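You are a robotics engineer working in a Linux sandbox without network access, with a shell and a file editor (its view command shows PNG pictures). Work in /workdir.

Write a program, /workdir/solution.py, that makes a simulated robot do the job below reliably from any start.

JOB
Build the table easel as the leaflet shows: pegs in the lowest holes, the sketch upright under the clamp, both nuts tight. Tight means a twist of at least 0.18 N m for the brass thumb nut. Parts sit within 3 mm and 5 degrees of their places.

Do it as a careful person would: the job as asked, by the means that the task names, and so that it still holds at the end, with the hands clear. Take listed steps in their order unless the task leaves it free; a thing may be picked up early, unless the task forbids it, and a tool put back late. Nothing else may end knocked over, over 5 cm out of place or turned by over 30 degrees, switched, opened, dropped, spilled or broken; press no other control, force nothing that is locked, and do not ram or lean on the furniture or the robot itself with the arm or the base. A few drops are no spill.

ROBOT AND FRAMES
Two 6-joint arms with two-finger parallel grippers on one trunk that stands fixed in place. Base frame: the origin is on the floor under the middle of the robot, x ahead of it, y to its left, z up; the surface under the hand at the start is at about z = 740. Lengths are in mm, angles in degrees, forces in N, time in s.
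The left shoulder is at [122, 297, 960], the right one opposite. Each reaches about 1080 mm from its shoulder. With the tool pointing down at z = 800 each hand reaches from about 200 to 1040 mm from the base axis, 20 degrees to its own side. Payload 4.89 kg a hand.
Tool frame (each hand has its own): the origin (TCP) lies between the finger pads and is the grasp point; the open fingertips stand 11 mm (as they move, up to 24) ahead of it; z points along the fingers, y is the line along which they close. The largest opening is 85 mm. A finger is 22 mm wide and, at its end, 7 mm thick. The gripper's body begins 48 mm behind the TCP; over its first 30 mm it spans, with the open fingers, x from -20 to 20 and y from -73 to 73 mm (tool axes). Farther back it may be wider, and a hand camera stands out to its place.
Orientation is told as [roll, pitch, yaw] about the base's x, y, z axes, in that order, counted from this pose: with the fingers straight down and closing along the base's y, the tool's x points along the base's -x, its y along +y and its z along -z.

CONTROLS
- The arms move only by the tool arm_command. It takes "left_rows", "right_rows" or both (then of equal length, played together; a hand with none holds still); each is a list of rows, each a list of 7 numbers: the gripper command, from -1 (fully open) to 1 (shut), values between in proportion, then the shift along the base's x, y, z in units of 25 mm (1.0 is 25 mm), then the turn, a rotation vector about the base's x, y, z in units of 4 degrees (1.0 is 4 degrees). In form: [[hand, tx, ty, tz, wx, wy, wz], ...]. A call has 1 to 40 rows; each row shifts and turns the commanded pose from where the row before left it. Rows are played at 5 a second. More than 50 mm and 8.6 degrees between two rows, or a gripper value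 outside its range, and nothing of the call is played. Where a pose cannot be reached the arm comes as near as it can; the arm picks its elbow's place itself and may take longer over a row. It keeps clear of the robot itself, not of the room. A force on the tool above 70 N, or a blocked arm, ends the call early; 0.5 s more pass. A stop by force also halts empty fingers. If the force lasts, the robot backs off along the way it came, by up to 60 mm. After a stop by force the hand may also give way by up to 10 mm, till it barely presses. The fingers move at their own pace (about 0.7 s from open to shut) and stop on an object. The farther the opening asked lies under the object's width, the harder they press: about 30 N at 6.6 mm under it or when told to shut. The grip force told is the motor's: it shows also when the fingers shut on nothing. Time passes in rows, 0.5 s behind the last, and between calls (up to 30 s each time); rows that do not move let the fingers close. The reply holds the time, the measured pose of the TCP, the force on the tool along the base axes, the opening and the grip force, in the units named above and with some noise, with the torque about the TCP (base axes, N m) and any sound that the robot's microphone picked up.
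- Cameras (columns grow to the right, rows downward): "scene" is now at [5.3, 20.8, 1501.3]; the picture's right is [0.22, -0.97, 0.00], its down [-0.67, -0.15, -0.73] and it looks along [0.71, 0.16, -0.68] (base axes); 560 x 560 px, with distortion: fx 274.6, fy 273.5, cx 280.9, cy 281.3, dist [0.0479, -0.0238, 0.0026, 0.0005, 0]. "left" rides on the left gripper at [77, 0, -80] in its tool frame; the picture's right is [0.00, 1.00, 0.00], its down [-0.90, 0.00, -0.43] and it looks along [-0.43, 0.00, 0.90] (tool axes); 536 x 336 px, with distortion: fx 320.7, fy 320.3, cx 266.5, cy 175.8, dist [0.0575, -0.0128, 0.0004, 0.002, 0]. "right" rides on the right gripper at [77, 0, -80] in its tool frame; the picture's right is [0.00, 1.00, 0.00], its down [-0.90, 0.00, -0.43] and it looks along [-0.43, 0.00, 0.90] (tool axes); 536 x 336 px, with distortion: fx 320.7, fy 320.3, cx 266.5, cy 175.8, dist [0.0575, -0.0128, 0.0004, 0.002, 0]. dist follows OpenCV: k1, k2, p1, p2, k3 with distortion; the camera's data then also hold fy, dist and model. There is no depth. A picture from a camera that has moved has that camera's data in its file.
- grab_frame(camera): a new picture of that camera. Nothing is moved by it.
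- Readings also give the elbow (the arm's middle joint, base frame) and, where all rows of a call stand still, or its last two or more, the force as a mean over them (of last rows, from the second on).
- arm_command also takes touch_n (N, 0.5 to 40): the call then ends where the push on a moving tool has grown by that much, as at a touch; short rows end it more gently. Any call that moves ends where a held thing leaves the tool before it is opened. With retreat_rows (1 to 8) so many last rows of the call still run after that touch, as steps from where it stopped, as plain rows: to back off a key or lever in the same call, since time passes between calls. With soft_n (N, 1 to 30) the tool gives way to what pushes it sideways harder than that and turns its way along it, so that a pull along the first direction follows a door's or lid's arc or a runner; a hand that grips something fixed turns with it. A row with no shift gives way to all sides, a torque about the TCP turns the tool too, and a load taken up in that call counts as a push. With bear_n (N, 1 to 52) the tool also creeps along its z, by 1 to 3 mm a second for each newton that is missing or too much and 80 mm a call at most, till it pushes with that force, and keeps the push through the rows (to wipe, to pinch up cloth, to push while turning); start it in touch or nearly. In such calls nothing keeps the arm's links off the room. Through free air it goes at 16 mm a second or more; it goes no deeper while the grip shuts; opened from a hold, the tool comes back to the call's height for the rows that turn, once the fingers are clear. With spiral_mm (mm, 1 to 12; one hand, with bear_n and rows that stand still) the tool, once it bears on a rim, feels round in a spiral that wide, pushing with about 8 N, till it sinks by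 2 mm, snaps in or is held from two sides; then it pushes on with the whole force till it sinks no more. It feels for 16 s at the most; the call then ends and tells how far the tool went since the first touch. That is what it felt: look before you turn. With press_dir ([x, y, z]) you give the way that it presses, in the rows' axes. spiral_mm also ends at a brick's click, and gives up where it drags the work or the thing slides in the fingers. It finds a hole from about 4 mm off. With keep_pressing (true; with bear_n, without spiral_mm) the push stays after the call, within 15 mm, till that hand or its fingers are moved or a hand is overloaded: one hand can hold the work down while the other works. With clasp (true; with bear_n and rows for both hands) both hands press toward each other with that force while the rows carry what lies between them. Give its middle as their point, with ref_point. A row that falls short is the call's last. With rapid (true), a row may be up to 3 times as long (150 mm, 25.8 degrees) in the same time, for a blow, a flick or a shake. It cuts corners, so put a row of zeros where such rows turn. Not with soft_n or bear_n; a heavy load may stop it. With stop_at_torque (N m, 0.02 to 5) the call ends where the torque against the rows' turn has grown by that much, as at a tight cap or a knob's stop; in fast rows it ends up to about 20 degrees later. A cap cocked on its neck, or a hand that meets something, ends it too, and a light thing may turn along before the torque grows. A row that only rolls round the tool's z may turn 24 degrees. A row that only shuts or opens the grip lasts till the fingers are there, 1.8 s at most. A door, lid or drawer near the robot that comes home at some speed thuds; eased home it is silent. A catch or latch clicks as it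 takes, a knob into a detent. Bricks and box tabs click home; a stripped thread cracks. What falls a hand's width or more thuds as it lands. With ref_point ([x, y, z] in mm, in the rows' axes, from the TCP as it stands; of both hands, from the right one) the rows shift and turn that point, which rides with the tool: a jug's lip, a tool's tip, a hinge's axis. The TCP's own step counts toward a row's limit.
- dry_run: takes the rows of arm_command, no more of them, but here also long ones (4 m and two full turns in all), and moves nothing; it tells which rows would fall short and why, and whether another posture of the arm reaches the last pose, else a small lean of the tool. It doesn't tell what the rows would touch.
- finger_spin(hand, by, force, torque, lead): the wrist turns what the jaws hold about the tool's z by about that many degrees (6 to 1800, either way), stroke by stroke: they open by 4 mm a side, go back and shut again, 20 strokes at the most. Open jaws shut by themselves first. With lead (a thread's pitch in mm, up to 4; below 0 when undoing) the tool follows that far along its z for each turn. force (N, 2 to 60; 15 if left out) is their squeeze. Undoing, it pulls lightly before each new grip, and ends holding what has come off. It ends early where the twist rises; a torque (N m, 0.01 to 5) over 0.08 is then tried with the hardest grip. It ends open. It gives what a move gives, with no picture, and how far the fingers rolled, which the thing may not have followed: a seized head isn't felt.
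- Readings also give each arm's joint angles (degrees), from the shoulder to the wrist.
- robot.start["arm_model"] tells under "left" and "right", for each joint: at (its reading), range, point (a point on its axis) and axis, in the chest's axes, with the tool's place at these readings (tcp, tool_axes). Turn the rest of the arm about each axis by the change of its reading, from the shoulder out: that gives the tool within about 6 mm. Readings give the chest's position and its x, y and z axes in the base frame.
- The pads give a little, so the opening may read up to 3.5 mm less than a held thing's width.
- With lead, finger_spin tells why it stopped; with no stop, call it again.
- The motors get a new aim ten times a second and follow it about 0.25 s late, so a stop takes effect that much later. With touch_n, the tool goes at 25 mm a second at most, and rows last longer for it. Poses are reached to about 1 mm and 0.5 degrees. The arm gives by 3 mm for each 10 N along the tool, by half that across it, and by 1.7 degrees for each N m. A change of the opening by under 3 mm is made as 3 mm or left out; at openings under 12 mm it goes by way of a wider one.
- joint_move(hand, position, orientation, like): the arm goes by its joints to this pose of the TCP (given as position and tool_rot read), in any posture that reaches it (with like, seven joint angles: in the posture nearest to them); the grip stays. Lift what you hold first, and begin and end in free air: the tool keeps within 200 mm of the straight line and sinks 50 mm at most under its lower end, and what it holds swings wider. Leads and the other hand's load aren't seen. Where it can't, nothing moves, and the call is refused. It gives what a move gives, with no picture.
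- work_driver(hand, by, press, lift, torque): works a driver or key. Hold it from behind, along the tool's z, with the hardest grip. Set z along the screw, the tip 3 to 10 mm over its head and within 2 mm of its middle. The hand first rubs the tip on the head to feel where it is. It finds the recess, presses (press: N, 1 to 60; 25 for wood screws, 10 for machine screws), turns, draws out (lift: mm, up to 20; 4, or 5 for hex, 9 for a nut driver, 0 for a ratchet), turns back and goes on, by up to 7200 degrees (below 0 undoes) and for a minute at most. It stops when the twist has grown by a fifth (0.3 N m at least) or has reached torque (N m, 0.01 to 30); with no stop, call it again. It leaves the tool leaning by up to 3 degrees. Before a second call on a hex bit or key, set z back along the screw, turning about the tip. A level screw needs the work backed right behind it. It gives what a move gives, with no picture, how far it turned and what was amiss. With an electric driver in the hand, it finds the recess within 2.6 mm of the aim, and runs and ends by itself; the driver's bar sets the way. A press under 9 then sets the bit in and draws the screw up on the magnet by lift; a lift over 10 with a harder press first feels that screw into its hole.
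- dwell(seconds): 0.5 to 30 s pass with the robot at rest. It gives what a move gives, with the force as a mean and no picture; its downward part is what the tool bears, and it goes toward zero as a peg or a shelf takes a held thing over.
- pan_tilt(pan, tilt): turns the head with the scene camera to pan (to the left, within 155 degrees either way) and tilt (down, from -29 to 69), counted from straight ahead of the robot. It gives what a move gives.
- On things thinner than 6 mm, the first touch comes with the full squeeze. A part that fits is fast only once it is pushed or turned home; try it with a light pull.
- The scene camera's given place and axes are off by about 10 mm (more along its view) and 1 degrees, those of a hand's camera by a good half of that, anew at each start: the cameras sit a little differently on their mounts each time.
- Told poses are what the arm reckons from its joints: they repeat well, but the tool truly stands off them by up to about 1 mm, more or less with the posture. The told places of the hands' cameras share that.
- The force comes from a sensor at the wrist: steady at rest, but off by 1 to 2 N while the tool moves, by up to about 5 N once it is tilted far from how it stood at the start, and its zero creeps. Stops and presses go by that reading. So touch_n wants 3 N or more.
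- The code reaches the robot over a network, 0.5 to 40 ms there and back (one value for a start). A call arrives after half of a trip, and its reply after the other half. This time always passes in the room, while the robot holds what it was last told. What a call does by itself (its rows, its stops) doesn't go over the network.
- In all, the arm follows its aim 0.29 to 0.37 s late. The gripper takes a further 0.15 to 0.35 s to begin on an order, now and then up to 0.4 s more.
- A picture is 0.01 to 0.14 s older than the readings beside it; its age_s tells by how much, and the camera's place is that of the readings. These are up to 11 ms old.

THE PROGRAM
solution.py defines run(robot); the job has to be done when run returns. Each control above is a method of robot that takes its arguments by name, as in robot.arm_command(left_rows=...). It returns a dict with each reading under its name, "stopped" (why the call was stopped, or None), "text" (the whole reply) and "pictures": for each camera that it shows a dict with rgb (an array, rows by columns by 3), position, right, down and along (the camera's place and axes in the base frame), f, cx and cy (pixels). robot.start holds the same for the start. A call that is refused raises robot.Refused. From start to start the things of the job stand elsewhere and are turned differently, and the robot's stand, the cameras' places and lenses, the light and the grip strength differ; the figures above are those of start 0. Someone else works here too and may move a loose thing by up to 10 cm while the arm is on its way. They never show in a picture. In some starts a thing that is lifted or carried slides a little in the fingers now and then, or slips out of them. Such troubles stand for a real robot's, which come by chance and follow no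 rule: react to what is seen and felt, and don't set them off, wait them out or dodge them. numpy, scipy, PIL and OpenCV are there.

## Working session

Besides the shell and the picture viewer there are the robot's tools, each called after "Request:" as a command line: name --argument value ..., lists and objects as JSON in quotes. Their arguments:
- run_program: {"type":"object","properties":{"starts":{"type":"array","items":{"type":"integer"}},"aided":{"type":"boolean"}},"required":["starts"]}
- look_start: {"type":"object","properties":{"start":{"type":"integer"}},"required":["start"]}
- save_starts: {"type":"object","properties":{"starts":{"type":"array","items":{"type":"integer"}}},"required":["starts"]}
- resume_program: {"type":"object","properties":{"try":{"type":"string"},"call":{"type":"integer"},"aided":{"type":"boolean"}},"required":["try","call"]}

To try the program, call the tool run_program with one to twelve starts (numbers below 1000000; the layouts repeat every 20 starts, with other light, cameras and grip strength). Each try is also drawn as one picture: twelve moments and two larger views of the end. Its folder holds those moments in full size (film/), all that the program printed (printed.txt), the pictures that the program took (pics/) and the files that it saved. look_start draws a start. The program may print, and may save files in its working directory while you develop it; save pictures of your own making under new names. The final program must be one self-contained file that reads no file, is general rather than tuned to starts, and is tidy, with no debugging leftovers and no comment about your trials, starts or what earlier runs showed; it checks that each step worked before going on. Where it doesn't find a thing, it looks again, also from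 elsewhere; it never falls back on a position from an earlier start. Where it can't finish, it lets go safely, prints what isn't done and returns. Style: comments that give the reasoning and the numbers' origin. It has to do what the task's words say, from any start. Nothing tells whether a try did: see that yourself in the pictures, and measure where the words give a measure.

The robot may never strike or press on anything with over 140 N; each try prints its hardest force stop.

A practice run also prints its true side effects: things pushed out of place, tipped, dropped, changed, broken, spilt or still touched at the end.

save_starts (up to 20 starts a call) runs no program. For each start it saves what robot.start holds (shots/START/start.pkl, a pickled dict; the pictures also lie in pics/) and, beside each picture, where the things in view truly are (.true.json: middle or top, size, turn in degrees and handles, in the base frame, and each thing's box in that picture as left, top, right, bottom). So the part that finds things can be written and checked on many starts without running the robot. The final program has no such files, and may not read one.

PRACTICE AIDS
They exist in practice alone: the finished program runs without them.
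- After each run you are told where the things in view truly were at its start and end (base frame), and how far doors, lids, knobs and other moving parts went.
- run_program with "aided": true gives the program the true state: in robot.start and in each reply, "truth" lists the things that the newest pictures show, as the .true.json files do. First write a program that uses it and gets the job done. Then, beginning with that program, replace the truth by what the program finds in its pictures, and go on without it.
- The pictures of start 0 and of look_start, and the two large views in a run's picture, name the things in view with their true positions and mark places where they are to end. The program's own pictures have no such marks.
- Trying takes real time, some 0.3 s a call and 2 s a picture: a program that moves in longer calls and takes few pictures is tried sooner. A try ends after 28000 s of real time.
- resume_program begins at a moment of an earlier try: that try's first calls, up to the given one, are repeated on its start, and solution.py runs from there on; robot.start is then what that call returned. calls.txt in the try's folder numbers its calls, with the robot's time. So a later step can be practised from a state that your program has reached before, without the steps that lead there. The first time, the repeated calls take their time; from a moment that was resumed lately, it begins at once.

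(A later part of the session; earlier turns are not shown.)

```bash
cd /workdir/dev && cat p7_sight.py x_dev.py t_st.py t_133.py
```

```text
# ---------------------------------------------------------------------------
# Finding things: by colour in a plan of the table, then exactly by their edges.
# ---------------------------------------------------------------------------
TEAL, GREY, WOOD, DARK, BRASS, FOUND, UNKNOWN = range(7)
# How far a resting thing's pose may be off, in mm and degrees. From afar, its height is better
# taken from what it lies on; close up, the arm's own error of up to 1 mm shows in it.
FROM_AFAR = (10, 10, 1e-3, 1e-3, 1e-3, 5)
CLOSE_UP = (10, 10, 0.7, 1e-3, 1e-3, 5)

# Kind: colour, the heights it may lie at, and the ways it can rest. The first of each is
# how the kit is laid out; the others count once the thing has fallen or is missed.
# Big things come first, as what they cover is left out of the search for the next.
LOOKS = {
    "base": (WOOD, [0], [shift()]),
    "leaflet": (GREY, [0], [shift()]),
    "canvas": (GREY, [8, 0], [shift(), rx(90), rx(-90)]),
    "block": (DARK, [0], [shift()]),
    "ledge": (WOOD, [0], [shift(), rx(173), rx(90), rx(-90)]),
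    "clamp": (WOOD, [0], [shift(), FLIP, rx(90), rx(-90)]),
    "upright": (WOOD, [0], [ry(90) @ rz(90), ry(90)]),
    "rail": (WOOD, [0], [shift(), rx(90)]),
    "cup": (GREY, [0], [shift(), FLIP, ry(86.3)]),
    "nut": (BRASS, [20, 0], [shift(), FLIP, ry(90)]),
    "washer": (BRASS, [28, 20, 0], [shift()]),
    "peg": (DARK, [0, 20], [shift(), ry(90)]),
}


def colours(view):
    """Each pixel's colour class. Against the table top, the first two tints are about
    (0.32, 0) for white and steel, (0.52, -0.33) for beech, (0.56, -0.22) for walnut and
    (0.58, -0.8) for brass; beech is lighter than the table and walnut darker."""
    red, blue, light = np.moveaxis(view.tints() - view.arm.teal, 2, 0)
    bare = np.hypot(red, blue) < 0.1
    light = light - (np.median(light[bare]) if bare.mean() > 0.03 else 0)     # the exposure follows the view
    # Where red is overexposed, the other two tints have to tell what is not table.
    red = np.where((view.rgb[..., 0] > 250) & ((blue < -0.15) | (light > 0.25)), np.maximum(red, 0.4), red)
    warm = (red > 0.2) & (blue < -0.22 * red)
    return np.select([view.blind, warm & (blue < -0.55), warm & (light > -0.15), warm, red > 0.18],
                     [UNKNOWN, BRASS, WOOD, DARK, GREY], TEAL).astype(np.uint8)


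def share(traces):
    """The share of the edge points that have a step within a pixel."""
    return sum(t.worth[np.abs(t.miss) < 1].sum() for t in traces) / (sum(t.worth.sum() for t in traces) + 3)


def fit(views, things, pivot, sigma, screens=(), reaches=(8, 4, 2.5)):
    """The move, along and about the pivot's axes, that lays the things on their edges
    together, and the share of the edges that are then met."""
    def move(x):
        return pivot @ twist(x) @ inv(pivot)

    pairs = list(itertools.product(views, things))
    x, traces = adjust([(v, t.shape, [*screens, *(s for o in things if o is not t for s in o.solids())]) for v, t in pairs],
                       lambda x: [inv(v.pose) @ move(x) @ t.pose for v, t in pairs], sigma, reaches)
    return move(x), share(traces)


def sketch_seen(views, pose):
    """From -1 to 1: whether the canvas's front shows the yellow lemons over the blue band.
    Its edges look the same from all sides, so this tells its front and its top."""
    votes = []
    for view in views:
        if unit(apply(inv(pose), view.pose[:3, 3]))[1] < -0.2:
            blue = view.tints()[..., 1] - view.arm.teal[1]
            for xs, z, low, high in (((-35, -20, 15, 30), 52, -9, -0.4), ((-80, -70, 70, 80), 9, 0.15, 9)):
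                uv = view.project(apply(pose, [(x, -8, z) for x in xs]))
                votes += [low < blue[int(v), int(u)] < high for u, v in uv[view.shows(uv)]]
    return (2 * sum(votes) - len(votes)) / (len(votes) + 2)


def figure(kind, rest):
    """A resting thing from above: its pose under the middle of its biggest solid's top,
    and that top's length, width and height."""
    if kind == "leaflet":       # it slopes, so only the strip along its foot is at one height
        return shift(0, -20, 0), 425, 40, 10
    solids = placed(SHAPES[kind], rest)
    floor = min(corners(*s)[:, 2].min() for s in solids)
    points = corners(*max(solids, key=lambda s: round(np.prod(s[1]))))
    length, width = np.ptp(points[:, :2], axis=0)
    if kind in ROUND and abs(rest[2, 2]) > 0.9:     # from the inscribed square to one of equal area
        length = width = 1.26 * width
    return moved(rest, [*-points[:, :2].mean(0), -floor]), length, width, points[:, 2].max() - floor


def distinct(found, apart):
    """Of rows (score, place, ...), best first, those that lie apart from all better ones."""
    kept = []
    for row in sorted(found, key=lambda row: -row[0]):
        if all(np.hypot(*(row[1] - other[1])[:2, 3]) > apart for other in kept):
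            kept.append(row)
    return kept


def locate(views, kind, places, screens):
    """How a fallen thing lies over one of the places on the table: the share of its edges met,
    and its pose. It may lean on something, but needs 0.08 more of its edges to be believed so."""
    def trial(place, rest, leaning):
        under = figure(kind, rest)[0]
        sigma = (10, 10, 6, 12, 12, 12) if leaning else (10, 10, 0.7, 1e-3, 1e-3, 12)
        move, edges = fit(views, [Thing(kind, place @ under)], place, sigma, screens, (14, 8, 4, 2.5))
        pose = move @ place @ under
        middle = Thing(kind, pose).middle()
        buried = hidden(middle[None], middle + Z, screens)[0]
        sketch = sketch_seen(views, pose) if kind == "canvas" else 0
        return edges - 0.08 * leaning - buried + 0.2 * sketch, pose, move @ place, rest

    _, heights, rests = LOOKS[kind]
    found = [trial(place @ shift(0, 0, lift) @ rz(yaw), rest, False)
             for place, lift, rest in itertools.product(places, {0, 20, *heights}, rests)
             for yaw in range(0, 360, 180 if kind not in ROUND else 360 if abs(rest[2, 2]) > 0.9 else 30)]
    found.sort(key=lambda row: -row[0])
    tilts = [shift()] + [turn(sign * np.array(v)) for sign in (-1, 1) for v in ((16, 0, 0), (0, 6, 0), (0, 14, 0))]
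    found += [trial(level, tilt @ rest, True) for _, _, level, rest in found[:4] for tilt in tilts]
    return max(found, key=lambda row: row[0])[:2]


class Plan:
    """The table from above, pieced together from several views."""
    CELL = 2.0
    XS, YS = np.arange(300, 1260, CELL), np.arange(-760, 840, CELL)

    def __init__(self, views, table):
        self.views, self.table = views, table
        self.labels = [colours(v) for v in views]
        # The table top is the hull of the biggest teal patch; all beside it is left out.
        patches, n = ndimage.label(ndimage.binary_opening(self.layer({TEAL: 1}, 0) > 0.5, iterations=3))
        if not n:
            raise Trouble("the table is not in view")
        cells = np.argwhere(patches == 1 + np.bincount(patches.ravel())[1:].argmax())
        self.top = cv2.convexHull(cells.astype(np.int32))[:, 0] * self.CELL + [self.XS[0], self.YS[0]]
        for view, label in zip(views, self.labels):
            hits = view.at_height(np.indices(label.shape[::-1]).T, table)
            label[(inset(self.top, hits[:, :2]) < 0).reshape(label.shape)] = UNKNOWN

    def layer(self, worth, height):
        """For each cell at that height, the mean worth of the colours that the views show;
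        those worth None are left out."""
        worth = np.array([worth.get(colour, 0) for colour in range(UNKNOWN)] + [None], np.float32)
        coarse = [axis.reshape(-1, 8).mean(1) for axis in (self.XS, self.YS)]
        grid = np.stack(np.meshgrid(*coarse, self.table + height, indexing="ij"), -1).reshape(-1, 3)
        votes, seen = 0.0, 0.0
        for view, label in zip(self.views, self.labels):
            uv = view.project(grid).astype(np.float32).reshape(len(coarse[0]), -1, 2)
            cells = cv2.remap(label, cv2.resize(uv, (len(self.YS), len(self.XS))), None, cv2.INTER_NEAREST,
                              borderValue=UNKNOWN)
            votes, seen = votes + np.nan_to_num(worth)[cells], seen + np.isfinite(worth)[cells]
        return (votes / (seen + 0.2)).astype(np.float32)

    def search(self, colour, length, width, height):
        """Up to four places where a patch of that colour and size stands out from a 6 mm band
        round it, each with a score that is 1 for a full patch on the bare table."""
        # What is found already may hide a thing, but for brass it is rather the ground under
        # it. Where brass mirrors the lamp, it is as pale as beech.
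        others = {FOUND: -0.5, DARK: -0.5, WOOD: 0.25} if colour == BRASS else {FOUND: None}
        layer = self.layer({**others, TEAL: -0.5, colour: 0.5}, height)
        space = min(2 + 0.1 * width, 8)
        sizes = [tuple(int((s + 2 * g) / self.CELL) | 1 for s in (width, length)) for g in (0, space, space + 6)]
        areas = np.prod(sizes, axis=1).astype(np.float32)
        side = int(np.hypot(*layer.shape))
        peaks = []
        for yaw in np.arange(0, 180, 4) if length > 1.3 * width else [0]:
            M = cv2.getRotationMatrix2D((layer.shape[1] / 2, layer.shape[0] / 2), -yaw, 1)
            M[:, 2] += (side - np.array(layer.shape[::-1])) / 2
            turned = cv2.warpAffine(layer, M, (side, side))
            inner, middle, outer = (cv2.boxFilter(turned, -1, s, normalize=False) for s in sizes)
            scores = inner / areas[0] - (outer - middle) / (areas[2] - areas[1])
            for _ in range(4):
                _, score, _, at = cv2.minMaxLoc(scores)
                cv2.circle(scores, at, sizes[1][0], -1, -1)
                j, i = cv2.invertAffineTransform(M) @ [*at, 1]
                peaks.append((score, shift(self.XS[0] + i * self.CELL, self.YS[0] + j * self.CELL, self.table) @ rz(yaw)))
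        least = max(0.12, 0.75 * max(score for score, _ in peaks))
        return distinct([peak for peak in peaks if peak[0] > least], 0.5 * length)[:4]

    def candidates(self, kind, anywhere):
        """Likely poses of a thing: the patch's score and place, and the pose under it."""
        colour, heights, rests = LOOKS[kind]
        for lift, rest in itertools.product(*([heights, rests] if anywhere else [heights[:1], rests[:1]])):
            under, length, width, height = figure(kind, rest)
            for score, place in self.search(colour, length, width, lift + height):
                for yaw in (0, 180) if length > 1.3 * width else [0]:
                    yield score, place @ rz(yaw) @ shift(0, 0, lift), under

    def find(self, kind, screens, anywhere=False):
        """Where a thing may be, best first: a merit from 0 to 1, the place, and its pose there."""
        found = []
        for score, place, under in self.candidates(kind, anywhere):
            move, edges = fit(self.views, [Thing(kind, place @ under)], place, FROM_AFAR, screens)
            place = move @ place
            sketch = sketch_seen(self.views, place @ under) if kind == "canvas" else 0
            found.append((np.sqrt(score * edges) + 0.2 * sketch, place, place @ under))
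        return distinct(found, 40)

    def brass(self, pose):
        """How much of a 12 mm square, 6 mm over the pose, shows brass."""
        i, j = ((pose[:2, 3] - [self.XS[0], self.YS[0]]) / self.CELL).astype(int)
        return self.layer({BRASS: 1, FOUND: None}, pose[2, 3] + 6 - self.table)[i - 3:i + 4, j - 3:j + 4].mean()

    def strike_out(self, thing):
        """Leave out of further searches what a found thing covers, but for what lies on the
        block or on the front of the base."""
        for view, label in zip(self.views, self.labels):
            own = view.covered(thing.solids(), 3)
            if thing.kind == "block":
                own &= label == DARK
            if thing.kind == "base":
                own &= (label == WOOD) | ~view.covered([(thing.pose @ shift(0, -36, PLATE), (116, 40, 1))], 0)
            label[own] = FOUND


def inset(polygon, points):
    """How far each point lies inside a convex polygon that runs anticlockwise."""
    inward = unit(np.roll(polygon, -1, 0) - polygon)[:, ::-1] * [-1, 1]
    return (points @ inward.T - (polygon * inward).sum(1)).min(1)


def calibrate(arm, views, base, screens=()):
    """Measure the camera's mount and the base's pose together from views of the base, and
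    in a second round also from the finger pads, which tie the camera to the TCP. Each view
    may be off by the arm's own error: 0.5 mm and 0.1 degrees. Returns the base's pose and
    the share of its edges that were met."""
    pads = [(copy.copy(v), pad_shape(v.width), ()) for v in views]
    for view, _, _ in pads:
        view.blind = np.zeros_like(view.blind)

    def base_at(x):
        return base @ shift(*x[6:9]) @ rz(x[9])

    def poses(x):
        camera = arm.mount @ twist(x[:6])
        return [inv(v.tool @ twist(slip) @ camera) @ base_at(x)
                for v, slip in zip(views, x[10:].reshape(-1, 6))] + [inv(camera)] * len(pads)

    def by_pads(mount):
        x, traces = adjust(pads, lambda x: [inv(moved(mount, x))] * len(pads), [3, 3, 3], (6, 3, 2.5))
        return share(traces), moved(mount, x)

    sigma = [5, 5, 8, 0.8, 0.8, 0.8, 10, 10, 1.5, 3] + [0.5, 0.5, 0.5, 0.1, 0.1, 0.1] * len(views)
    for more, reaches in (([], (20, 14, 8, 4, 2.5)), (pads, (5, 2.5, 2.5))):
        if more:    # a pad has parallel edges 1 mm apart, so its fit starts from several sides
            starts = [moved(arm.mount, step) for step in itertools.product((-2, 2), (0,), (-3, 0, 3))]
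            arm.mount = max(map(by_pads, starts), key=lambda found: found[0])[1]
            for view in views:
                view.hang()
        x, traces = adjust([(v, SHAPES["base"], screens) for v in views] + more, poses, sigma, reaches)
        base, arm.mount = base_at(x), arm.mount @ twist(x[:6])
        for view in views:
            view.hang()
    log("  pads", share(traces[len(views):]))  #DEV
    return base, share(traces[:len(views)])
import pickle,os,time,base64
np.set_printoptions(precision=2,suppress=True,linewidth=200)
DEV={'n':0,'W':None,'shots':True}
def log(*a):
    W=DEV['W']; t=max(x.reply['time_s'] for x in W.arms) if W else 0
    print('%6.1f'%t,*[('%.2f'%x if isinstance(x,float) else x) for x in a],flush=True,file=DEV.setdefault('file',None) or DEV.update(file=open('log.txt','w')) or DEV['file'])
def heard(a):
    if DEV['W'] and extra(a): log('   #',a.side,extra(a),a.force,a.width)
def shot(name,v,things,screens=(),s=2):
    if not DEV['shots']: return
    v=copy.copy(v); v.load=[]
    im=cv2.resize(v.rgb[:,:,::-1],None,fx=s,fy=s,interpolation=cv2.INTER_CUBIC)
    for th in things:
        t=Trace(v,th.shape,inv(v.pose)@th.pose,[*screens,*[b for o in things if o is not th for b in o.solids()]]).search(2.5); m=t.match(np.zeros(len(t.uv)),1)[0]
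        for p,mm in zip(t.uv,m): cv2.circle(im,tuple((((p+.5)*s-.5)*16).round().astype(int)),14,(0,255,0) if abs(mm)<.7 else (255,0,0) if abs(mm)<2 else (0,0,255),-1,cv2.LINE_AA,4)
    DEV['n']+=1; cv2.imwrite('s%03d_%s.jpg'%(DEV['n'],name),im,[cv2.IMWRITE_JPEG_QUALITY,88])
def keep(v):
    W=DEV['W']; DEV['v']=DEV.get('v',0)+1
    if DEV['shots']:
        pickle.dump(dict(rgb=v.rgb,f=v.f[0],fy=v.f[1],cx=v.c[0],cy=v.c[1],dist=v.dist,tool=v.tool,width=v.width,side=v.arm.side,mount=v.arm.mount,teal=v.arm.teal,table=W.table,top=W.top,time=v.arm.reply['time_s'],
            things=[(t.kind,t.pose,t.place,t.held) for t in W.things if t.kind in SHAPES]),open('v%03d.pkl'%DEV['v'],'wb'))
    return v
def extra(a): return [l.split('; the commanded')[0].replace('the force on the tool changed by as much as was asked','TOUCH') for l in a.reply['text'].split('\n') if not l.startswith(('left_','right_','left joints','right joints','chest','head','time_s'))] or ''
def checkpoint(W,step):
    st=dict(doubted=W.doubted,block_x=W.block_x,step=step,table=W.table,top=W.top,things=[(t.kind,t.pose,t.place) for t in W.things],arms=[(a.mount,a.teal,a.opening,a.aim) for a in W.arms],time=max(x.reply['time_s'] for x in W.arms))
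    pickle.dump(st,open('state_%02d.pkl'%(step+100*DEV.setdefault(step,0)),'wb')); log('== checkpoint',step+100*DEV[step]); DEV[step]+=1
def restore(W,st):
    W.table,W.top=st['table'],st['top']; W.things=[]
    for k,p,pl in st['things']:
        p=twist(untwist(p)); t=Thing(k,p); t.place=pl; W.things.append(t)
        if k=='base': W.base=t
    for a,(m,te,o,aim) in zip(W.arms,st['arms']): a.mount,a.teal,a.opening,a.aim=m,te,o,aim
    W.doubted=st.get('doubted',{k for k in COUNTS if W.missing(k)}); W.block_x=st.get('block_x',next((t.pose[:3,0] for t in W.loose('block')),None))
    return st['step']
from offline import *
g=load('x_dev.py'); globals().update(g); g['log']=lambda *a:print(*[('%.2f'%x if isinstance(x,float) else x) for x in a]); g['extra']=lambda a:''
def state(run,n):
    W=Job(FakeRobot(0)); DEV['W']=W; restore(W,pickle.load(open(f'/workdir/runs/{run}/state_{n:02d}.pkl','rb')))
    for a in W.arms: a.pose=a.aim=a.rest
    return W
from t_st import *
import time
for run,n in (('043_start133',14),('043_start134',14)):
    W=state(run,n); th=W.loose('nut')[0]; print(run,th.middle(),W.base.pose[:3,3])
    hs=W.holds(th,th.pose); print(len(hs),'holds')
    for h in hs[:10]:
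        a=h.arm; a.opening=a.width=h.opening; T=moved(th.pose@h.grip.entry,(0,0,HOVER)); t0=time.time()
        g['log']=lambda *a:None
        r=W.route(a,T); q=a.posture(T)[0]
        print(' ',a.side,'%.1f'%h.merit,'z',T[:3,2].round(2),'q',q.round(),'room %.0f'%W.room_along(a,[T],W.obstacles(a)),'route',r and len(r),'%.1fs'%(time.time()-t0))
print(a.posture(a.rest)[0].round(), a.range)
```

```bash
cd /workdir/dev && cat p1_geometry.py && grep -v "  spot\|  found\|  seat \|  arrived" /workdir/runs/043_start133/log.txt | tail -32 | cut -c1-170; ls /workdir/runs/043_start133/state_1[0-9]*.pkl | tail -4
```

```text
import collections
import contextlib
import copy
import functools
import itertools

import cv2
import numpy as np
from scipy import ndimage
from scipy.spatial.distance import cdist
from scipy.spatial.transform import Rotation

# ---------------------------------------------------------------------------
# Poses: 4 x 4 matrices, lengths in mm, angles in degrees.
# ---------------------------------------------------------------------------
X, Y, Z = np.eye(3)
inv = np.linalg.inv


def unit(v):
    v = np.asarray(v, float)
    return v / np.linalg.norm(v, axis=-1, keepdims=True)


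def shift(x=0.0, y=0.0, z=0.0):
    T = np.eye(4)
    T[:3, 3] = x, y, z
    return T


def turn(rotvec):
    T = np.eye(4)
    T[:3, :3] = cv2.Rodrigues(np.radians(np.asarray(rotvec, float)))[0]
    return T


def rx(a):
    return turn(X * a)


def ry(a):
    return turn(Y * a)


def rz(a):
    return turn(Z * a)


def apply(T, points):
    return np.asarray(points, float) @ T[:3, :3].T + T[:3, 3]


def rotvec_of(T):
    return Rotation.from_matrix(T[:3, :3]).as_rotvec(degrees=True)


def twist(v):
    """The pose that shifts by v[:3] and turns by the rotation vector v[3:]."""
    T = turn(v[3:])
    T[:3, 3] = v[:3]
    return T


def untwist(T):
    return np.r_[T[:3, 3], rotvec_of(T)]


def moved(T, offset):
    """T shifted along the base's axes."""
    return shift(*offset) @ T


def gap(A, B):
    """Distance and angle between two poses."""
    d = untwist(inv(A) @ B)
    return np.linalg.norm(d[:3]), np.linalg.norm(d[3:])


def heading(v):
    return np.degrees(np.arctan2(v[1], v[0]))


def swing(a, b):
    """The rotation vector that takes direction a to b the short way."""
    axis = np.cross(a, b)
    return axis / (np.linalg.norm(axis) + 1e-12) * np.degrees(np.arctan2(np.linalg.norm(axis), a @ b))


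def wrap(angle):
    return (angle + 180.0) % 360.0 - 180.0
 896.0    # left ['stopped in row 5 (left hand): TOUCH'] [ 1.7 -0.9  2.3] 26.50
 896.0   X lifted [-0.91 -2.02  2.08] -0.86 True
 962.3    # left ['fingers rolled: 1150.0', 'strokes: 7'] [ 1.  -0.6 -0.4] 26.50
 962.3     spin 1800 1150.00 38.90 [ 1.01 -0.36  0.08] [0.07 0.16 0.  ]
1026.4    # left ['fingers rolled: 900.0', 'strokes: 6'] [ 1.01 -0.36  0.08] 38.90
1026.4     spin 1800 2050.00 39.30 [ 1.73 -0.97 -0.45] [0.12 0.3  0.  ]
1051.7    # left ['fingers rolled: 127.0', 'strokes: 3', 'stopped: the twist at the wrist rose to the torque asked for'] [ 1.73 -0.97 -0.45] 39.30
1051.7     spin 1800 2177.00 39.30 [ 1.45 -0.21 -0.19] [0.01 0.22 0.04]
1054.3   result [-0.91 -0.46  1.18 -0.07  0.22 -0.  ] 0.83 [0.83, 0.85, 0.26]
1054.3 == checkpoint 14
1054.3 take nut right merit -17.4 cost 10.0 opening 48
1058.3   route (10, 0.05)
1069.2 sight nut [-2.05  0.03  1.16 -0.   -0.   -0.01] 0.81
1072.2   down [-0.52  0.25 -0.31  0.03 -0.2   0.03] [ 1.2 -2.8 -3. ] None 
1074.1   shut [-0.17  0.25 -0.1   0.03 -0.2   0.03] 26.90 39.10 [ 1.11 -2.88 -3.01]
1075.8   route (10, 0.05)
1075.8 TROUBLE no free way for the right arm 
1077.5   in hand [-0.15  0.08 -0.21  0.   -0.01  0.  ] 0.92
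1085.0    # right ['stopped in row 34 (right hand): TOUCH'] [ 1.4 -2.9 -3.8] 26.90
1085.0   set down [ 0.25  0.33 -0.62] [ 1.5 -3.1 -2.5] stopped in row 34 (right hand): the force on the tool changed by as much as was asked; the commanded pose now lies 
1088.5   route (10, 0.05)
1088.5 TROUBLE no free way for the right arm 
1088.5   route (10, 0.05)
1088.5 TROUBLE no free way for the right arm 
1088.5   route (10, 0.05)
1088.5 TROUBLE no free way for the right arm 
1088.5   route (10, 0.05)
1088.5 TROUBLE no free way for the right arm 
1088.5   route (10, 0.05)
1088.5 TROUBLE no free way for the right arm 
1088.5   route (10, 0.05)
1088.5 TRUTH []
/workdir/runs/043_start133/state_113.pkl
/workdir/runs/043_start133/state_12.pkl
/workdir/runs/043_start133/state_13.pkl
/workdir/runs/043_start133/state_14.pkl
```

```bash
cd /workdir/dev && cp -r /workdir/dev /tmp/dev_backup_ctx12 2>/dev/null; python3 - <<'E'
from ed import *
sub('p5_arm.py','''    def slack(self, q):''','''    def tool_at(self, q):
        T = self.tool
        for point, axis, angle in zip(self.points[::-1], self.axes[::-1], (q - self.at)[::-1]):
            T = shift(*point) @ turn(axis * angle) @ shift(*-point) @ T
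        return T

    def slack(self, q):''')
sub('p6_room.py','''class Room:
''','''def detour(arm, start, goal, free):
    """The poses of a winding way, or None. From both ends, trees of free steps of the joints
    grow towards random postures and towards each other, until they meet."""
    ends = [arm.posture(T)[0] for T in (start, goal)]
    trees, chance = [[[q]] for q in ends], np.random.default_rng(0)
    levers = np.array([16, 16, 10, 5, 5, 2.5])      # how far a degree of each joint moves the hand, in mm

    def grow(tree, target):
        way = min(tree, key=lambda way: np.abs(way[-1] - target) @ levers)
        for q in np.linspace(way[-1], target, 2 + int(np.abs(way[-1] - target) @ levers / 18)):
            if not free(arm.tool_at(q)):
                break
            way = way + [q]
            tree.append(way)
        return way

    for first in (0, 1) * 200:
        one = grow(trees[first], chance.uniform(np.min(ends, 0) - 40, np.max(ends, 0) + 40))
        two = grow(trees[1 - first], one[-1])
        if np.allclose(one[-1], two[-1]):
            return [arm.tool_at(q) for q in (two + one[::-1] if first else one + two[::-1])] + [goal]
    return None


class Room:
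''')
sub('p6_room.py','''        lifted, else by way of the open air in front of the arm's shoulder."""''','''        lifted, else by way of the open air in front of the arm's shoulder, else by a detour."""''')
sub('p6_room.py','''                    return poses or [goal]
        return None
''','''                    return poses or [goal]
        log("  route detour")  #DEV
        # The trunk reaches to x = 200, and the hand keeps well ahead of it.
        return detour(arm, start, goal, lambda T: T[0, 3] > 350 and self.room_along(arm, [T], obstacles, load=load) >= need(T, 20, 0.1))
''')
sub('p6_room.py','''        if ends[1] <= 0:
''','''        if ends[1] <= 0 or ends[0] == -np.inf:
''')
E
cat > t_133.py <<'E'
from t_st import *
import time
for run,n in (('043_start133',14),('043_start134',14)):
    W=state(run,n); th=W.loose('nut')[0]; print(run,th.middle(),W.base.pose[:3,3])
    hs=W.holds(th,th.pose); print(len(hs),'holds')
    for h in hs[:5]:
        a=h.arm; a.opening=a.width=h.opening; T=moved(th.pose@h.grip.entry,(0,0,HOVER)); t0=time.time()
        L=[]; g['log']=lambda *a:L.append(a)
        r=W.route(a,T); q=a.posture(T)[0]
        print(' ',a.side,'%.1f'%h.merit,'z',T[:3,2].round(2),'q',q.round(),'room %.0f'%W.room_along(a,[T],W.obstacles(a)),'route',r and len(r),'%.1fs'%(time.time()-t0),len(L),gap(a.tool_at(q),T), r and np.max([gap(A,B) for A,B in zip([a.aim]+r,r)],0))
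        L.clear(); t0=time.time(); r=W.route(a,a.rest,start=T); print('     back',r and len(r),'%.1fs'%(time.time()-t0),len(L))
print(a.posture(a.rest)[0].round(), a.range)
E
python3 t_133.py
```

```text
043_start133 [1008.05  -16.09  747.44] [615.08  31.45 740.81]
8 holds
  right -12.8 z [ 0.35  0.61 -0.71] q [  7.  79.  25. 136.  56. 137.] room 49 route 21 0.0s 0 (np.float64(0.02446514847534718), np.float64(0.000345042399664092)) [38.39  6.41]
     back 21 0.0s 0
  right -13.6 z [ 0.71 -0.   -0.71] q [  19.   77.   32.  153.  103. -166.] room 26 route 30 4.0s 1 (np.float64(0.009649815679186402), np.float64(5.384724563985542e-05)) [32.5   7.73]
     back 30 0.2s 1
  right -13.8 z [ 0.61  0.35 -0.71] q [ 13.  74.  39. 157.  78. 168.] room 49 route 21 0.0s 0 (np.float64(0.008829860754363351), np.float64(4.5126337822947094e-05)) [38.37  7.83]
     back 21 0.0s 0
  right -13.8 z [ 0.61  0.35 -0.71] q [ 13.  74.  39. 157.  78. -12.] room 44 route 21 0.0s 0 (np.float64(0.008829173361100662), np.float64(4.561516034770737e-05)) [38.37  2.7 ]
     back 21 0.0s 0
  left -14.1 z [ 0.61 -0.35 -0.71] q [ 15.  77.  33. 154.  79. 169.] room 47 route 26 0.2s 0 (np.float64(0.009690718569392354), np.float64(6.343970448744292e-05)) [36.98  7.83]
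     back 26 0.1s 0
043_start134 [727.31 -11.1  747.59] [607.57 -49.07 740.38]
6 holds
  left -10.0 z [-0.36 -0.61 -0.71] q [10. 56. 61. 97. 48. 62.] room 31 route 19 0.1s 0 (np.float64(0.03755765568655693), np.float64(0.00022677961649196526)) [39.06  4.96]
     back 19 0.0s 0
  left -12.3 z [-0.36 -0.61 -0.71] q [  10.   56.   61.   97.   48. -118.] room 31 route 21 0.1s 0 (np.float64(0.03755575050509384), np.float64(0.0001162770203657969)) [35.    7.58]
     back 21 0.0s 0
  right -12.6 z [-0.61  0.36 -0.71] q [12. 71. 26. 61. 61. 33.] room 39 route 189 7.9s 2 (np.float64(0.020767656724297475), np.float64(0.00024891129250456754)) [9.02 0.65]
     back 199 1.0s 2
  right -14.8 z [-0.61  0.36 -0.71] q [  12.   71.   26.   61.   61. -147.] room 46 route 201 7.6s 2 (np.float64(0.02076910887154841), np.float64(0.0002502014642000185)) [7.84 1.37]
     back 195 1.2s 2
  right -17.1 z [-0.35  0.62 -0.71] q [ 9. 54. 64. 99. 49. 62.] room 11 route 268 7.1s 2 (np.float64(0.0295541137737671), np.float64(0.0005026335177382884)) [8.41 0.94]
     back 210 1.1s 2
[-25. -14. 100.  86.  90. -25.] [[-170.  170.]
 [ -95.  112.]
 [   2.  164.]
 [ -66.  273.]
 [-170.  170.]
 [-175.  175.]]
```

```bash
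cd /workdir/dev && grep -n "def detour" -A22 p6_room.py | head -30 && cat > t_133b.py <<'E'
from t_st import *
import glob
W=state('043_start133',14)
f=sorted(glob.glob('/workdir/runs/043_start133/v*.pkl'))[-8:]
for p in f:
    d=pickle.load(open(p,'rb')); a=W.arms[d['side']=='right']; T=d['tool']; q=a.posture(T)
    print(p[-8:],d['side'],d['time'],T[:3,3],q and q[0].round(1),q and round(a.slack(q[0]),1),W.room_along(a,[T],W.obstacles(a)))
E
python3 t_133b.py
```

```text
54:def detour(arm, start, goal, free):
55-    """The poses of a winding way, or None. From both ends, trees of free steps of the joints
56-    grow towards random postures and towards each other, until they meet."""
57-    ends = [arm.posture(T)[0] for T in (start, goal)]
58-    trees, chance = [[[q]] for q in ends], np.random.default_rng(0)
59-    levers = np.array([16, 16, 10, 5, 5, 2.5])      # how far a degree of each joint moves the hand, in mm
60-
61-    def grow(tree, target):
62-        way = min(tree, key=lambda way: np.abs(way[-1] - target) @ levers)
63-        for q in np.linspace(way[-1], target, 2 + int(np.abs(way[-1] - target) @ levers / 18)):
64-            if not free(arm.tool_at(q)):
65-                break
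66-            way = way + [q]
67-            tree.append(way)
68-        return way
69-
70-    for first in (0, 1) * 200:
71-        one = grow(trees[first], chance.uniform(np.min(ends, 0) - 40, np.max(ends, 0) + 40))
72-        two = grow(trees[1 - first], one[-1])
73-        if np.allclose(one[-1], two[-1]):
74-            return [arm.tool_at(q) for q in (two + one[::-1] if first else one + two[::-1])] + [goal]
75-    return None
76-
v103.pkl right 1069.2 [998.6 -15.3 820.6] [ 18.9  77.4  32.1 153.1 103.4  13.7] 20.1 26.447343707171342
v104.pkl right 1075.8 [996.8 -16.2 821.6] [ 18.9  76.8  33.1 153.5 103.4  13.7] 21.1 24.39297739133376
v105.pkl right 1077.5 [996.7 -15.4 807.4] [ 19.   78.1  32.6 154.3 103.4  13.7] 20.6 29.52023493187994
v106.pkl right 1088.5 [997.7 -16.1 822.5] [ 18.9  77.   32.7 153.2 103.5  13.7] 20.7 24.638176126396374
v107.pkl right 1088.5 [997.7 -16.1 822.5] [ 18.9  77.   32.7 153.2 103.5  13.7] 20.7 24.638176126396374
v108.pkl right 1088.5 [997.7 -16.1 822.5] [ 18.9  77.   32.7 153.2 103.5  13.7] 20.7 24.638176126396374
v109.pkl right 1088.5 [997.7 -16.1 822.5] [ 18.9  77.   32.7 153.2 103.5  13.7] 20.7 24.638176126396374
v110.pkl right 1088.5 [997.7 -16.1 822.5] [ 18.9  77.   32.7 153.2 103.5  13.7] 20.7 24.638176126396374
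```

```bash
cd /workdir/dev && python3 - <<'E'
from ed import *
sub('p6_room.py','(no such)','') if 0 else 0
sub('p6_room.py','''    levers = np.array([16, 16, 10, 5, 5, 2.5])      # how far a degree of each joint moves the hand, in mm
''','''    levers = np.array([16, 16, 10, 5, 5, 5])    # the most that a degree of each joint moves the hand, in mm
''')
sub('p6_room.py',"@ levers / 18)):","@ levers / 32)):")
E
cat > t_133b.py <<'E'
from t_st import *
import glob,time
W=state('043_start133',14)
d=pickle.load(open('/workdir/runs/043_start133/v110.pkl','rb')); a=W.arms[1]; a.aim=a.pose=d['tool']; a.opening=a.width=d['width']
t0=time.time(); r=W.route(a,a.rest); print(r and len(r),time.time()-t0, r and np.max([gap(A,B) for A,B in zip([a.aim]+r,r)],0))
if r: print(np.array([np.r_[T[:3,3],W.room_along(a,[T],W.obstacles(a))] for T in r[::6]]).round())
E
python3 t_133b.py; python3 t_133.py | cut -c1-110 | grep -A1 "s 2 "
```

```text
  route (10, 0.05)
  route detour
112 0.4807877540588379 [8.93 0.52]
[[ 998.  -16.  822.   25.]
 [1001.  -43.  846.   21.]
 [1002.  -84.  880.   31.]
 [ 998. -125.  913.   59.]
 [ 988. -166.  945.   98.]
 [ 973. -206.  975.  142.]
 [ 953. -244. 1004.  186.]
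 [ 928. -281. 1031.  230.]
 [ 899. -315. 1056.  266.]
 [ 866. -346. 1078.  287.]
 [ 830. -374. 1098.  305.]
 [ 790. -399. 1116.  324.]
 [ 748. -419. 1131.  338.]
 [ 705. -436. 1143.  337.]
 [ 659. -449. 1152.  339.]
 [ 614. -458. 1159.  344.]
 [ 568. -463. 1162.  350.]
 [ 522. -464. 1163.  356.]
 [ 477. -461. 1161.  363.]]
  right -12.6 z [-0.61  0.36 -0.71] q [12. 71. 26. 61. 61. 33.] room 39 route 114 7.5s 2 (np.float64(0.0207676
     back 120 1.0s 2
  right -14.8 z [-0.61  0.36 -0.71] q [  12.   71.   26.   61.   61. -147.] room 46 route 127 7.2s 2 (np.float
     back 121 1.1s 2
  right -17.1 z [-0.35  0.62 -0.71] q [ 9. 54. 64. 99. 49. 62.] room 11 route 176 6.7s 2 (np.float64(0.0295541
     back 130 1.1s 2
```

```bash
cd /workdir/dev && grep -n "route(\|\.range" p*.py | cut -c1-150; cat > t_slack.py <<'E'
from t_st import *
import glob
W=state('043_start133',14); out=[]
for p in glob.glob('/workdir/runs/042_start*/v1*.pkl')+glob.glob('/workdir/runs/042_start*/v09*.pkl'):
    d=pickle.load(open(p,'rb')); a=W.arms[d['side']=='right']; q=a.posture(d['tool'])
    out.append((round(a.slack(q[0]),1) if q else -99,p[-22:],q and q[0].round()))
for o in sorted(out,key=lambda o:o[0])[:8]: print(o)
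E
python3 t_slack.py
```

```text
p5_arm.py:84:        self.range = np.array(model["range"])[used]
p5_arm.py:140:        middle = self.range.mean(1)
p5_arm.py:155:        return min((q - self.range[:, 0] - [0, 0, 10, 0, 0, 0]).min(), (self.range[:, 1] - q).min())
p6_room.py:130:    def route(self, arm, goal, but=(), start=None):
p6_room.py:195:        poses = self.route(arm, goal, but)
p9_job.py:100:        poses = self.route(arm, tool)
p9_job.py:394:            poses, tried = self.route(arm, poses[-1]), tried + 1
(np.float64(6.5), '/042_start127/v090.pkl', array([ 16.,  36.,  19.,  57.,  80., 106.]))
(np.float64(7.6), 's/042_start97/v101.pkl', array([  28.,   54.,   20.,   64.,   85., -152.]))
(np.float64(8.0), 's/042_start97/v104.pkl', array([28., 54., 20., 64., 85.,  3.]))
(np.float64(12.8), 's/042_start97/v103.pkl', array([  30.,   52.,   25.,   67.,   84., -150.]))
(np.float64(13.4), '/042_start124/v113.pkl', array([ 14.,  52.,  25.,  67.,  88., -16.]))
(np.float64(15.3), '/042_start124/v112.pkl', array([ 17.,  51.,  27.,  68.,  87., -13.]))
(np.float64(18.8), '/042_start127/v094.pkl', array([ 24.,  49.,  31.,  71.,  85., -67.]))
(np.float64(21.6), '/042_start124/v111.pkl', array([ 15.,  46.,  34.,  70.,  87., -16.]))
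```

```bash
cd /workdir/dev && python3 - <<'E'
from ed import *
sub('p5_arm.py','''        self.range = np.array(model["range"])[used]
''','''        self.range = np.array(model["range"], float)[used]
        self.range[2, 0] += 10          # near a straight elbow, the model's 6 mm of doubt matter
''')
between('p5_arm.py','''        """Degrees left to the nearest joint stop.''','''    def balls(self''','''        """Degrees left to the nearest joint stop."""
        return min((q - self.range[:, 0]).min(), (self.range[:, 1] - q).min())

''')
sub('p6_room.py','''        if ends[1] <= 0 or ends[0] == -np.inf:
            return None
''','''        if ends[1] <= 0 or arm.posture(start) is None:
            return None
        if ends[0] == -np.inf:      # screwing may leave a joint at its stop
            clear = arm.tool_at(np.clip(arm.posture(start)[0], *(arm.range + [4, -4]).T))
            poses = self.route(arm, goal, clear)
            return poses and between(start, clear) + poses
''')
sub('p6_room.py','def route(self, arm, goal, but=(), start=None):','def route(self, arm, goal, start=None):')
sub('p6_room.py','''        obstacles = self.obstacles(arm, but)
        load = None''','''        obstacles = self.obstacles(arm)
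        load = None''')
sub('p6_room.py','''    def travel(self, arm, goal, but=()):
        poses = self.route(arm, goal, but)''','''    def travel(self, arm, goal):
        poses = self.route(arm, goal)''')
between('p8_hands.py','''        # The canvas is held off its middle''','''        "clamp": plain''','''        "canvas": plain(shift(0, 0, CANVAS[2] - 35), CANVAS[1], cants=[0]),
''')
sub('p8_hands.py','''            if thing.kind not in ("peg", "upright"):    # these point away from the camera and hardly show a tilt
''','''            # A peg and an upright point away from the camera, and the canvas shows one edge only.
            if thing.kind not in ("peg", "upright", "canvas"):
''')
E
grep -n "travel(\|route(" p*.py t_plan.py z_force.py | cut -c1-140; cat t_plan.py | head -70; cat z_force.py
```

```text
p6_room.py:130:    def route(self, arm, goal, start=None):
p6_room.py:141:            poses = self.route(arm, goal, clear)
p6_room.py:198:    def travel(self, arm, goal):
p6_room.py:199:        poses = self.route(arm, goal)
p8_hands.py:109:            self.travel(arm, arm.rest)
p8_hands.py:187:        self.travel(arm, moved(thing.pose @ grip.entry, (0, 0, HOVER)))
p8_hands.py:266:        self.travel(arm, moved(spot @ inv(thing.held), (0, 0, HOVER - 15)))
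p9_job.py:100:        poses = self.route(arm, tool)
p9_job.py:394:            poses, tried = self.route(arm, poses[-1]), tried + 1
p9_job.py:562:        self.travel(arm, station(fitting.looks[0]))
p9_job.py:620:        self.travel(arm, thing.pose @ tool @ shift(0, 0, -FITTINGS[thing.kind].retreat))
t_plan.py:23:        s.travel(arm,s.station(goal,inv(t.held),f,f.looks[0]))
# kinematic rehearsal of the whole job on the surveyed layouts
from offline import *
import time,traceback
g=load('x_dev.py'); globals().update(g); DEV['shots']=False; g['extra']=lambda a:''
def play(self,poses,**o):
    if poses: self.aim=self.pose=poses[-1]
    self.width=self.hold.grip.width if self.load else self.opening
    self.robot.rows+=len(poses)
Arm.play=play; Arm.look=lambda s:None
def jaws(self,o):
    self.opening=o; self.width=max(o,self.robot.w); self.squeeze=30
Arm.jaws=jaws
class Sim(Job):
    def sight(s,arm,thing): pass
    def guard_allows(s,*a): return True
    def in_hand(s,arm,v): return 1
    def take(s,thing,hold):
        hold.arm.robot.w=hold.grip.width; s.note+=' %s:%s%.0f'%(thing.kind[:3],hold.arm.side[0].upper(),hold.merit); Job.take(s,thing,hold)
    def set_down(s,arm,spot,doubt=False):
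        t=arm.load; s.note+='>(%d,%d)'%tuple(spot[:2,3]); return Job.set_down(s,arm,spot)
    def seat(s,arm):
        turned=arm.hold.place; t=arm.load; f=FITTINGS[t.kind]; goal=s.base.pose@turned
        s.travel(arm,s.station(goal,inv(t.held),f,f.looks[0]))
        if t.kind=='peg': h=s.other(arm); s.brace(h,goal,inv(t.held)); h.line(h.way_out)
        arm.line(goal@shift(0,0,f.stop)@inv(t.held)); s.let_go(arm,arm.aim@shift(0,0,-50)); t.place=EASEL@inv(FEET)@turned if t.kind=='upright' else turned; t.pose=s.base.pose@t.place; s.park(s.other(arm))
V='-v' in sys.argv
g['log']=print if V else lambda *a:setattr(W,'note',W.note+' ~') if a[0]=='  route' else None
for s in [int(a) for a in sys.argv[1:] if a!='-v']:
    t0=time.time(); r=FakeRobot(s); r.rows=0; W=Sim(r); W.note=''; lay=pickle.load(open(f'lay{s}.pkl','rb')); W.top=lay['top']
    W.things=[Thing(k,T) for k,T in lay['things'] if k not in('nut','washer')]; W.base=W.things[0]; W.base.place=shift(); W.base.pose=moved(W.base.pose,(0,0,740-W.base.pose[2,3])); W.table=740.
    B=[t for t in W.things if t.kind=='block'][0]
    if B.pose[1,0]>0: B.pose=B.pose@rz(180)
    B.pose=moved(B.pose,(0,0,W.table-B.pose[2,3]))
    W.things+=[Thing(k,B.pose@T) for k in('nut','washer') for T in SEATS[k]]
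    for t in W.things:
        low=t.outline()[:,2].min()-W.table
        if abs(low)<5.5: t.pose=moved(t.pose,(0,0,-low))
    try:
        W.place_base(); W.note+=' base(%d,%d,%d)'%(*W.base.pose[:2,3],heading(W.base.pose[:3,0])+90)
        W.prepare(); W.note+=' |'
        for k,p in STEPS: W.build(k,p)
    except Trouble as e: W.note+='  !!!! '+str(e)
    print(s,W.note,'rows',r.rows,'%.0fs'%(time.time()-t0),flush=True)
# practice only: let chosen parts fall out of the fingers once, to exercise the recovery
FORCE={'todo':None,'rows':None}
_take,_play,_run=Hands.take,Arm.play,run
def take(self,thing,hold):
    FORCE['rows']=None; _take(self,thing,hold)
    if thing.kind in FORCE['todo']: FORCE['todo'].remove(thing.kind); FORCE['rows']=int(FORCE['rng'].integers(0,7))
def play(self,poses,**o):
    k=FORCE['rows']
    if k is None or not self.load: return _play(self,poses,**o)
    FORCE['rows']=None; k=min(k,len(poses)-1); p=poses[:k+3]; rows=self.rows(p+p[-1:]*2)
    for r in rows[k:]: r[0]=1-min(self.hold.grip.width+20,85)/42.5
    self.read(self.robot.arm_command(**{self.side+'_rows':rows})); self.aim=self.pose; self.lost=True; self.opening=min(self.hold.grip.width+20,85)
    log('FORCED',self.load.kind,k,self.pose[:3,3]); raise Trouble('forced drop of the '+self.load.kind)
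Hands.take,Arm.play=take,play
def run(robot):
    rng=FORCE['rng']=np.random.default_rng(int(np.asarray(robot.start['pictures']['scene']['rgb'],int).sum())%100000)
    FORCE['todo']=[str(k) for group in GROUPS for k in rng.choice(group,1)]; print('forcing',FORCE['todo'])
    _run(robot)
GROUPS=[['upright','ledge','clamp','rail'],['peg'],['washer'],['nut'],['cup']]
```

```bash
cd /workdir/runs && for d in 043_start*; do echo "${d##*start}: $(grep -h 'X try\|X touch' $d/log.txt | awk '{if($3=="try") printf " | r=%s", $4; else printf " %s", $4}')"; done
```

```text
129:  | r=2.35 8.83 | r=0 6.53 | r=2.94 8.65 | r=0 6.60
130:  | r=1.48 8.35 | r=0 5.87 | r=2.38 7.40
131:  | r=1.30 8.88 | r=1.73 5.80 | r=0 1.77
132:  | r=1.22 6.51 | r=0 6.04 | r=2.74 8.41 | r=0 8.47
133:  | r=2.79 8.31 | r=0 8.26 | r=2.87 8.12
134:  | r=1.62 9.04 | r=0 8.99 | r=2.30 9.05 | r=0 6.51
135:  | r=1.40 8.31 | r=2.99 8.56 | r=0 5.51
136:  | r=1.50 8.30 | r=2.09 7.51 | r=0 2.44
```

```bash
cd /workdir/dev && python3 - <<'E'
from ed import *
f='p9_job.py'
sub(f,'''# doubt: how far short of its stop it counts as home. A washer any higher is on the stud's
# chamfer; a nut is meant to be, and its depth tells nothing.
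''','''# doubt: how far short of its stop it counts as home. A washer any higher is on the stud's
# chamfer. The canvas has no rim to land on: if it touches early, it has slid down in the fingers.
''')
sub(f,'''Fitting([6], 0, 3, [(0, 15, 25)]),''','''Fitting([10], 0, 3, [(0, 15, 21)], doubt=12),''')
sub(f,''', retreat=30, doubt=4.5),''',''', retreat=30),''')
between(f,'''    def insert(self, arm, goal, fitting):''','''    def drive(self''','''    def touch_stud(self, arm, goal, fitting):
        """The height at which a nut that is held 4.5 mm aside lands on its stud's tip."""
        aside = moved(goal, 4.5 * arm.pose[:3, 1])
        arm.settle(aside @ shift(0, 0, fitting.gates[0] + 3) @ inv(arm.load.held))
        height = self.press(arm, aside, fitting, (arm.force, arm.torque))
        arm.line(moved(arm.pose, 3 * goal[:3, 2]))
        log("  tip", height)  #DEV
        return height

    def insert(self, arm, goal, fitting):
        """Press the load home; where it lands on a rim, lift it and try beside that spot."""
        thing, height = arm.load, fitting.gates[0] + 2
        # Heights are good to 1.5 mm, so the same one again and again may well be the end.
        limits = fitting.stop + fitting.doubt + 0.2 * np.arange(len(PROBES))
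        if thing.kind == "nut":     # it sinks by 2.3 mm only, which shows in two touches side by side
            limits[:] = self.touch_stud(arm, goal, fitting) - 1.2
            height = limits[0] + 4
        for (dx, dy), limit in zip(PROBES, limits):
            across = arm.pose[:3, 1]
            aim = moved(goal, dx * np.cross(goal[:3, 2], across) + dy * across)
            arm.settle(aim @ shift(0, 0, height) @ inv(thing.held))
            idle = arm.force, arm.torque
            left = self.press(arm, aim, fitting, idle)
            # The shoulder over the cup's foot catches on the rim from 0.5 mm off.
            if thing.kind == "cup" and left > 4 and self.feel(arm, aim, 6, 2.5):
                left = self.press(arm, aim, fitting, idle)
            log("  landed", left, limit)  #DEV
            if left < limit:
                return
            log("  stuck", dx, dy, left)  #DEV
            height = left + 3
            if min(abs(left - gate) for gate in fitting.gates) > 4.5:
                break
            arm.line(moved(arm.pose, 3 * goal[:3, 2]))
        # It may only have slid in the fingers; and a board, if pulled, would take the uprights along.
        if left > fitting.safe:
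            raise Trouble("the %s sticks %.0f mm short of its place" % (thing.kind, left))

''')
between(f,'''    def inspect(self, arm, thing, goal):''','''    def finish(self''','''    def inspect(self, arm, thing, goal):
        """The pose that a part is to end in, and its offset from there, or None if it is not
        seen: by a new picture, and if that does not show it, from other sides too."""
        thing.pose, views = goal, [arm.look()]
        starts = [shift(0, 0, height) for height in (0, 5, 10)]
        if thing.kind == "peg":     # the push may have moved the base
            thing.pose = goal = self.sight_easel(views) @ goal
        if thing.kind == "canvas":  # only its ends tell where it is on the ledge, and each takes a view
            tools = [arm.aim @ shift(x, 0, -25) for x in (-40, 40)]
            views += [view for tool in tools for view in self.view_from(arm, tool)]
            starts = [shift(x) for x in range(-20, 21, 5)]
        for look_again in (False, True):
            if look_again:
                self.other(arm).back_out()
                views += self.close_ups(arm, thing.middle())
            pivot, trials = goal @ shift(0, 0, thing.hull()[:, 2].mean()), []
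            for start in starts:
                move, edges = fit(views, [Thing(thing.kind, goal @ start)], pivot, (2, 2, 3, 1, 1, 1), self.solids([thing]))
                trials.append((edges - 0.02 * start[2, 3], edges, move @ goal @ start))
            _, edges, found = max(trials, key=lambda trial: trial[0])
            log("  result", untwist(inv(goal) @ found), edges, len(views), [round(float(t[1]), 2) for t in trials])  #DEV
            [shot("done_" + thing.kind, v, [t for t in self.built() if t is not thing] + [Thing(thing.kind, found)]) for v in views[:3]]  #DEV
            # In one picture, up to half of an absent part's edges fall on those of its mates.
            if edges > (0.47 if look_again else 0.6):
                return goal, (inv(goal) @ found)[:3, 3]
        return goal, None

''')
sub(f,'''                goal, proud = self.inspect(arm, thing, thing.pose)
            if proud is not None:''','''                goal, offset = self.inspect(arm, thing, thing.pose)
            if offset is not None:''')
between(f,'''    def make_sure(self''','''        thing.place = EASEL''','''    def make_sure(self, arm, thing, goal, tool, tight):
        """Look at a part that is let go. If it is short of its place, press it on where it is;
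        pictures tell that to 1.5 mm for a peg, else to 2.5 mm. The canvas alone has no mates
        that centre it, and is set anew if it stands over 1.5 mm aside."""
        fitting, helper = FITTINGS[thing.kind], self.other(arm)
        for last in (False, False, True):
            goal, offset = self.inspect(arm, thing, goal)
            if offset is None:
                raise Trouble("the %s is not seen in its place" % thing.kind)
            aside, proud = offset[0] * (thing.kind == "canvas"), max(offset[2], 0)
            thing.pose = goal @ shift(aside, 0, proud)
            # A washer that hangs on its stud's thread is run down by the nut.
            down = thing.turned > RUN_DOWN or proud < {"peg": 1.5, "washer": np.inf}.get(thing.kind, 2.5)
            home = tight and down and abs(aside) < 1.5
            if home or last:
                break
            log("  AGAIN", aside, proud, tight)  #DEV
            if gap(arm.aim, thing.pose @ tool)[0] > fitting.retreat + 30:
                self.stand_by(arm, thing, tool)
            arm.way_out = arm.aim
            if thing.kind == "peg":
                if helper.way_out is None:
                    self.brace(helper, goal, tool)
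                self.poke(arm, thing.pose)
            # The hand stays turned as it is: after screwing, its joint may be at a stop.
            elif not arm.line(moved(arm.aim, (thing.pose @ tool - arm.aim)[:3, 3]), 5, touch_n=6):
                arm.jaws(0)
                arm.load, thing.held = thing, inv(tool)
                arm.hold, arm.gripped = arm.hold._replace(source=thing.pose), thing.held
                if thing.kind == "canvas":
                    arm.line(moved(arm.aim, 4 * goal[:3, 2]))
                    self.insert(arm, goal, fitting)
                elif thing.kind != "nut":
                    self.press(arm, goal, fitting._replace(push=fitting.push + 4), (arm.force, arm.torque))
                tight = self.finish(arm, goal, fitting)
            arm.back_out()
        off = np.hypot(aside, proud)
        if not tight or (off > 3 and not home):
            self.flaws.append("a %s is %s" % (thing.kind, "%.0f mm from its place" % off if tight else "not tight"))
''')
E
grep -n "tool = inv(thing.held)" -B4 -A2 p9_job.py
```

```text
629-        """Build the load in, let go, and make sure of it."""
630-        thing, fitting = arm.load, FITTINGS[arm.load.kind]
631-        goal = self.approach(arm, arm.hold.place)
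632-        (self.drive if thing.kind == "peg" else self.insert)(arm, goal, fitting)
633:        tool = inv(thing.held)
634-        self.make_sure(arm, thing, goal, tool, self.finish(arm, goal, fitting))
635-
```

```bash
cd /workdir/dev && python3 - <<'E'
from ed import *
sub('p9_job.py',"trials.append((edges - 0.02 * start[2, 3], edges, move @ goal @ start))","trials.append((edges - np.abs(start[:3, 3]) @ (0.002, 0, 0.02), edges, move @ goal @ start))")
E
python3 build.py && (python3 t_plan.py 0 1 2 3 4 5 6 7 8 9 > /tmp/tp0.txt 2>&1 & python3 t_plan.py 10 11 12 13 14 15 16 17 18 19 > /tmp/tp1.txt 2>&1; wait); cat /tmp/tp0.txt /tmp/tp1.txt | awk '{n=gsub(/~/,"~"); print $1, (index($0,"!!!!")?$0:"ok"), "tight routes:" n, $(NF-1), $NF}'; grep -o "can:[LR][-0-9]*" /tmp/tp?.txt | cut -d: -f2- | tr '\n' ' '
```

```text
2295 lines
0 ok tight routes:1 1240 21s
1 ok tight routes:0 1365 38s
2 ok tight routes:0 1265 24s
3 ok tight routes:0 1122 25s
4 ok tight routes:2 1562 44s
5 ok tight routes:0 1212 25s
6 6  cup:R-0>(600,-480) bas:L-2>(615,0) base(615,0,0) | upr:L-1 upr:L0 peg:L-6 peg:R-3 led:L0 can:R0 cla:L-5 rai:L0 was:R-6 was:R-3 nut:R-5 nut:R0  !!!! no free way for the right arm rows 1093 34s tight routes:0 1093 34s
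7 ok tight routes:0 1132 29s
8 ok tight routes:0 1133 21s
9 ok tight routes:0 1189 26s
10 ok tight routes:0 1286 30s
11 ok tight routes:0 1326 26s
12 ok tight routes:0 1173 28s
13 ok tight routes:0 1280 31s
14 ok tight routes:0 1113 34s
15 ok tight routes:0 1227 33s
16 ok tight routes:0 1130 24s
17 ok tight routes:0 1204 26s
18 ok tight routes:0 1210 38s
19 ok tight routes:0 1060 22s
can:R-4 can:R-3 can:R-1 can:R0 can:R-5 can:R-2 can:R0 can:R0 can:R0 can:R-8 can:R-1 can:R-1 can:R0 can:R-1 can:R0 can:R-3 can:R-2 can:R0 can:R-1 can:R-1 
```

```bash
cd /workdir/dev && python3 - <<'E'
from ed import *
between('p6_room.py','''        if ends[1] <= 0 or arm.posture(start) is None:''','''
        def raised(T):''','''        if ends[1] <= 0:
            return None
        if ends[0] == -np.inf:      # screwing or backing off may leave a joint at its stop
            nearby = (moved(start @ rz(roll), (-back, 0, 0)) for back in (0, 12, 25, 40) for roll in (0, -8, 8))
            clear = next((T for T in nearby if self.room_along(arm, [T], obstacles, load=load) > 0), None)
            poses = None if clear is None else self.route(arm, goal, clear)
            return poses and between(start, clear) + poses
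''')
E
python3 t_plan.py 6 | cut -c1-200; python3 build.py
```

```text
6  cup:R-0>(600,-480) bas:L-2>(615,0) base(615,0,0) | upr:L-1 upr:L0 peg:L-6 peg:R-3 led:L0 can:R0 cla:L-5 rai:L0 was:R-6 was:R-3 nut:R-5 nut:R0 cup:R-5 rows 1210 33s
2296 lines
```

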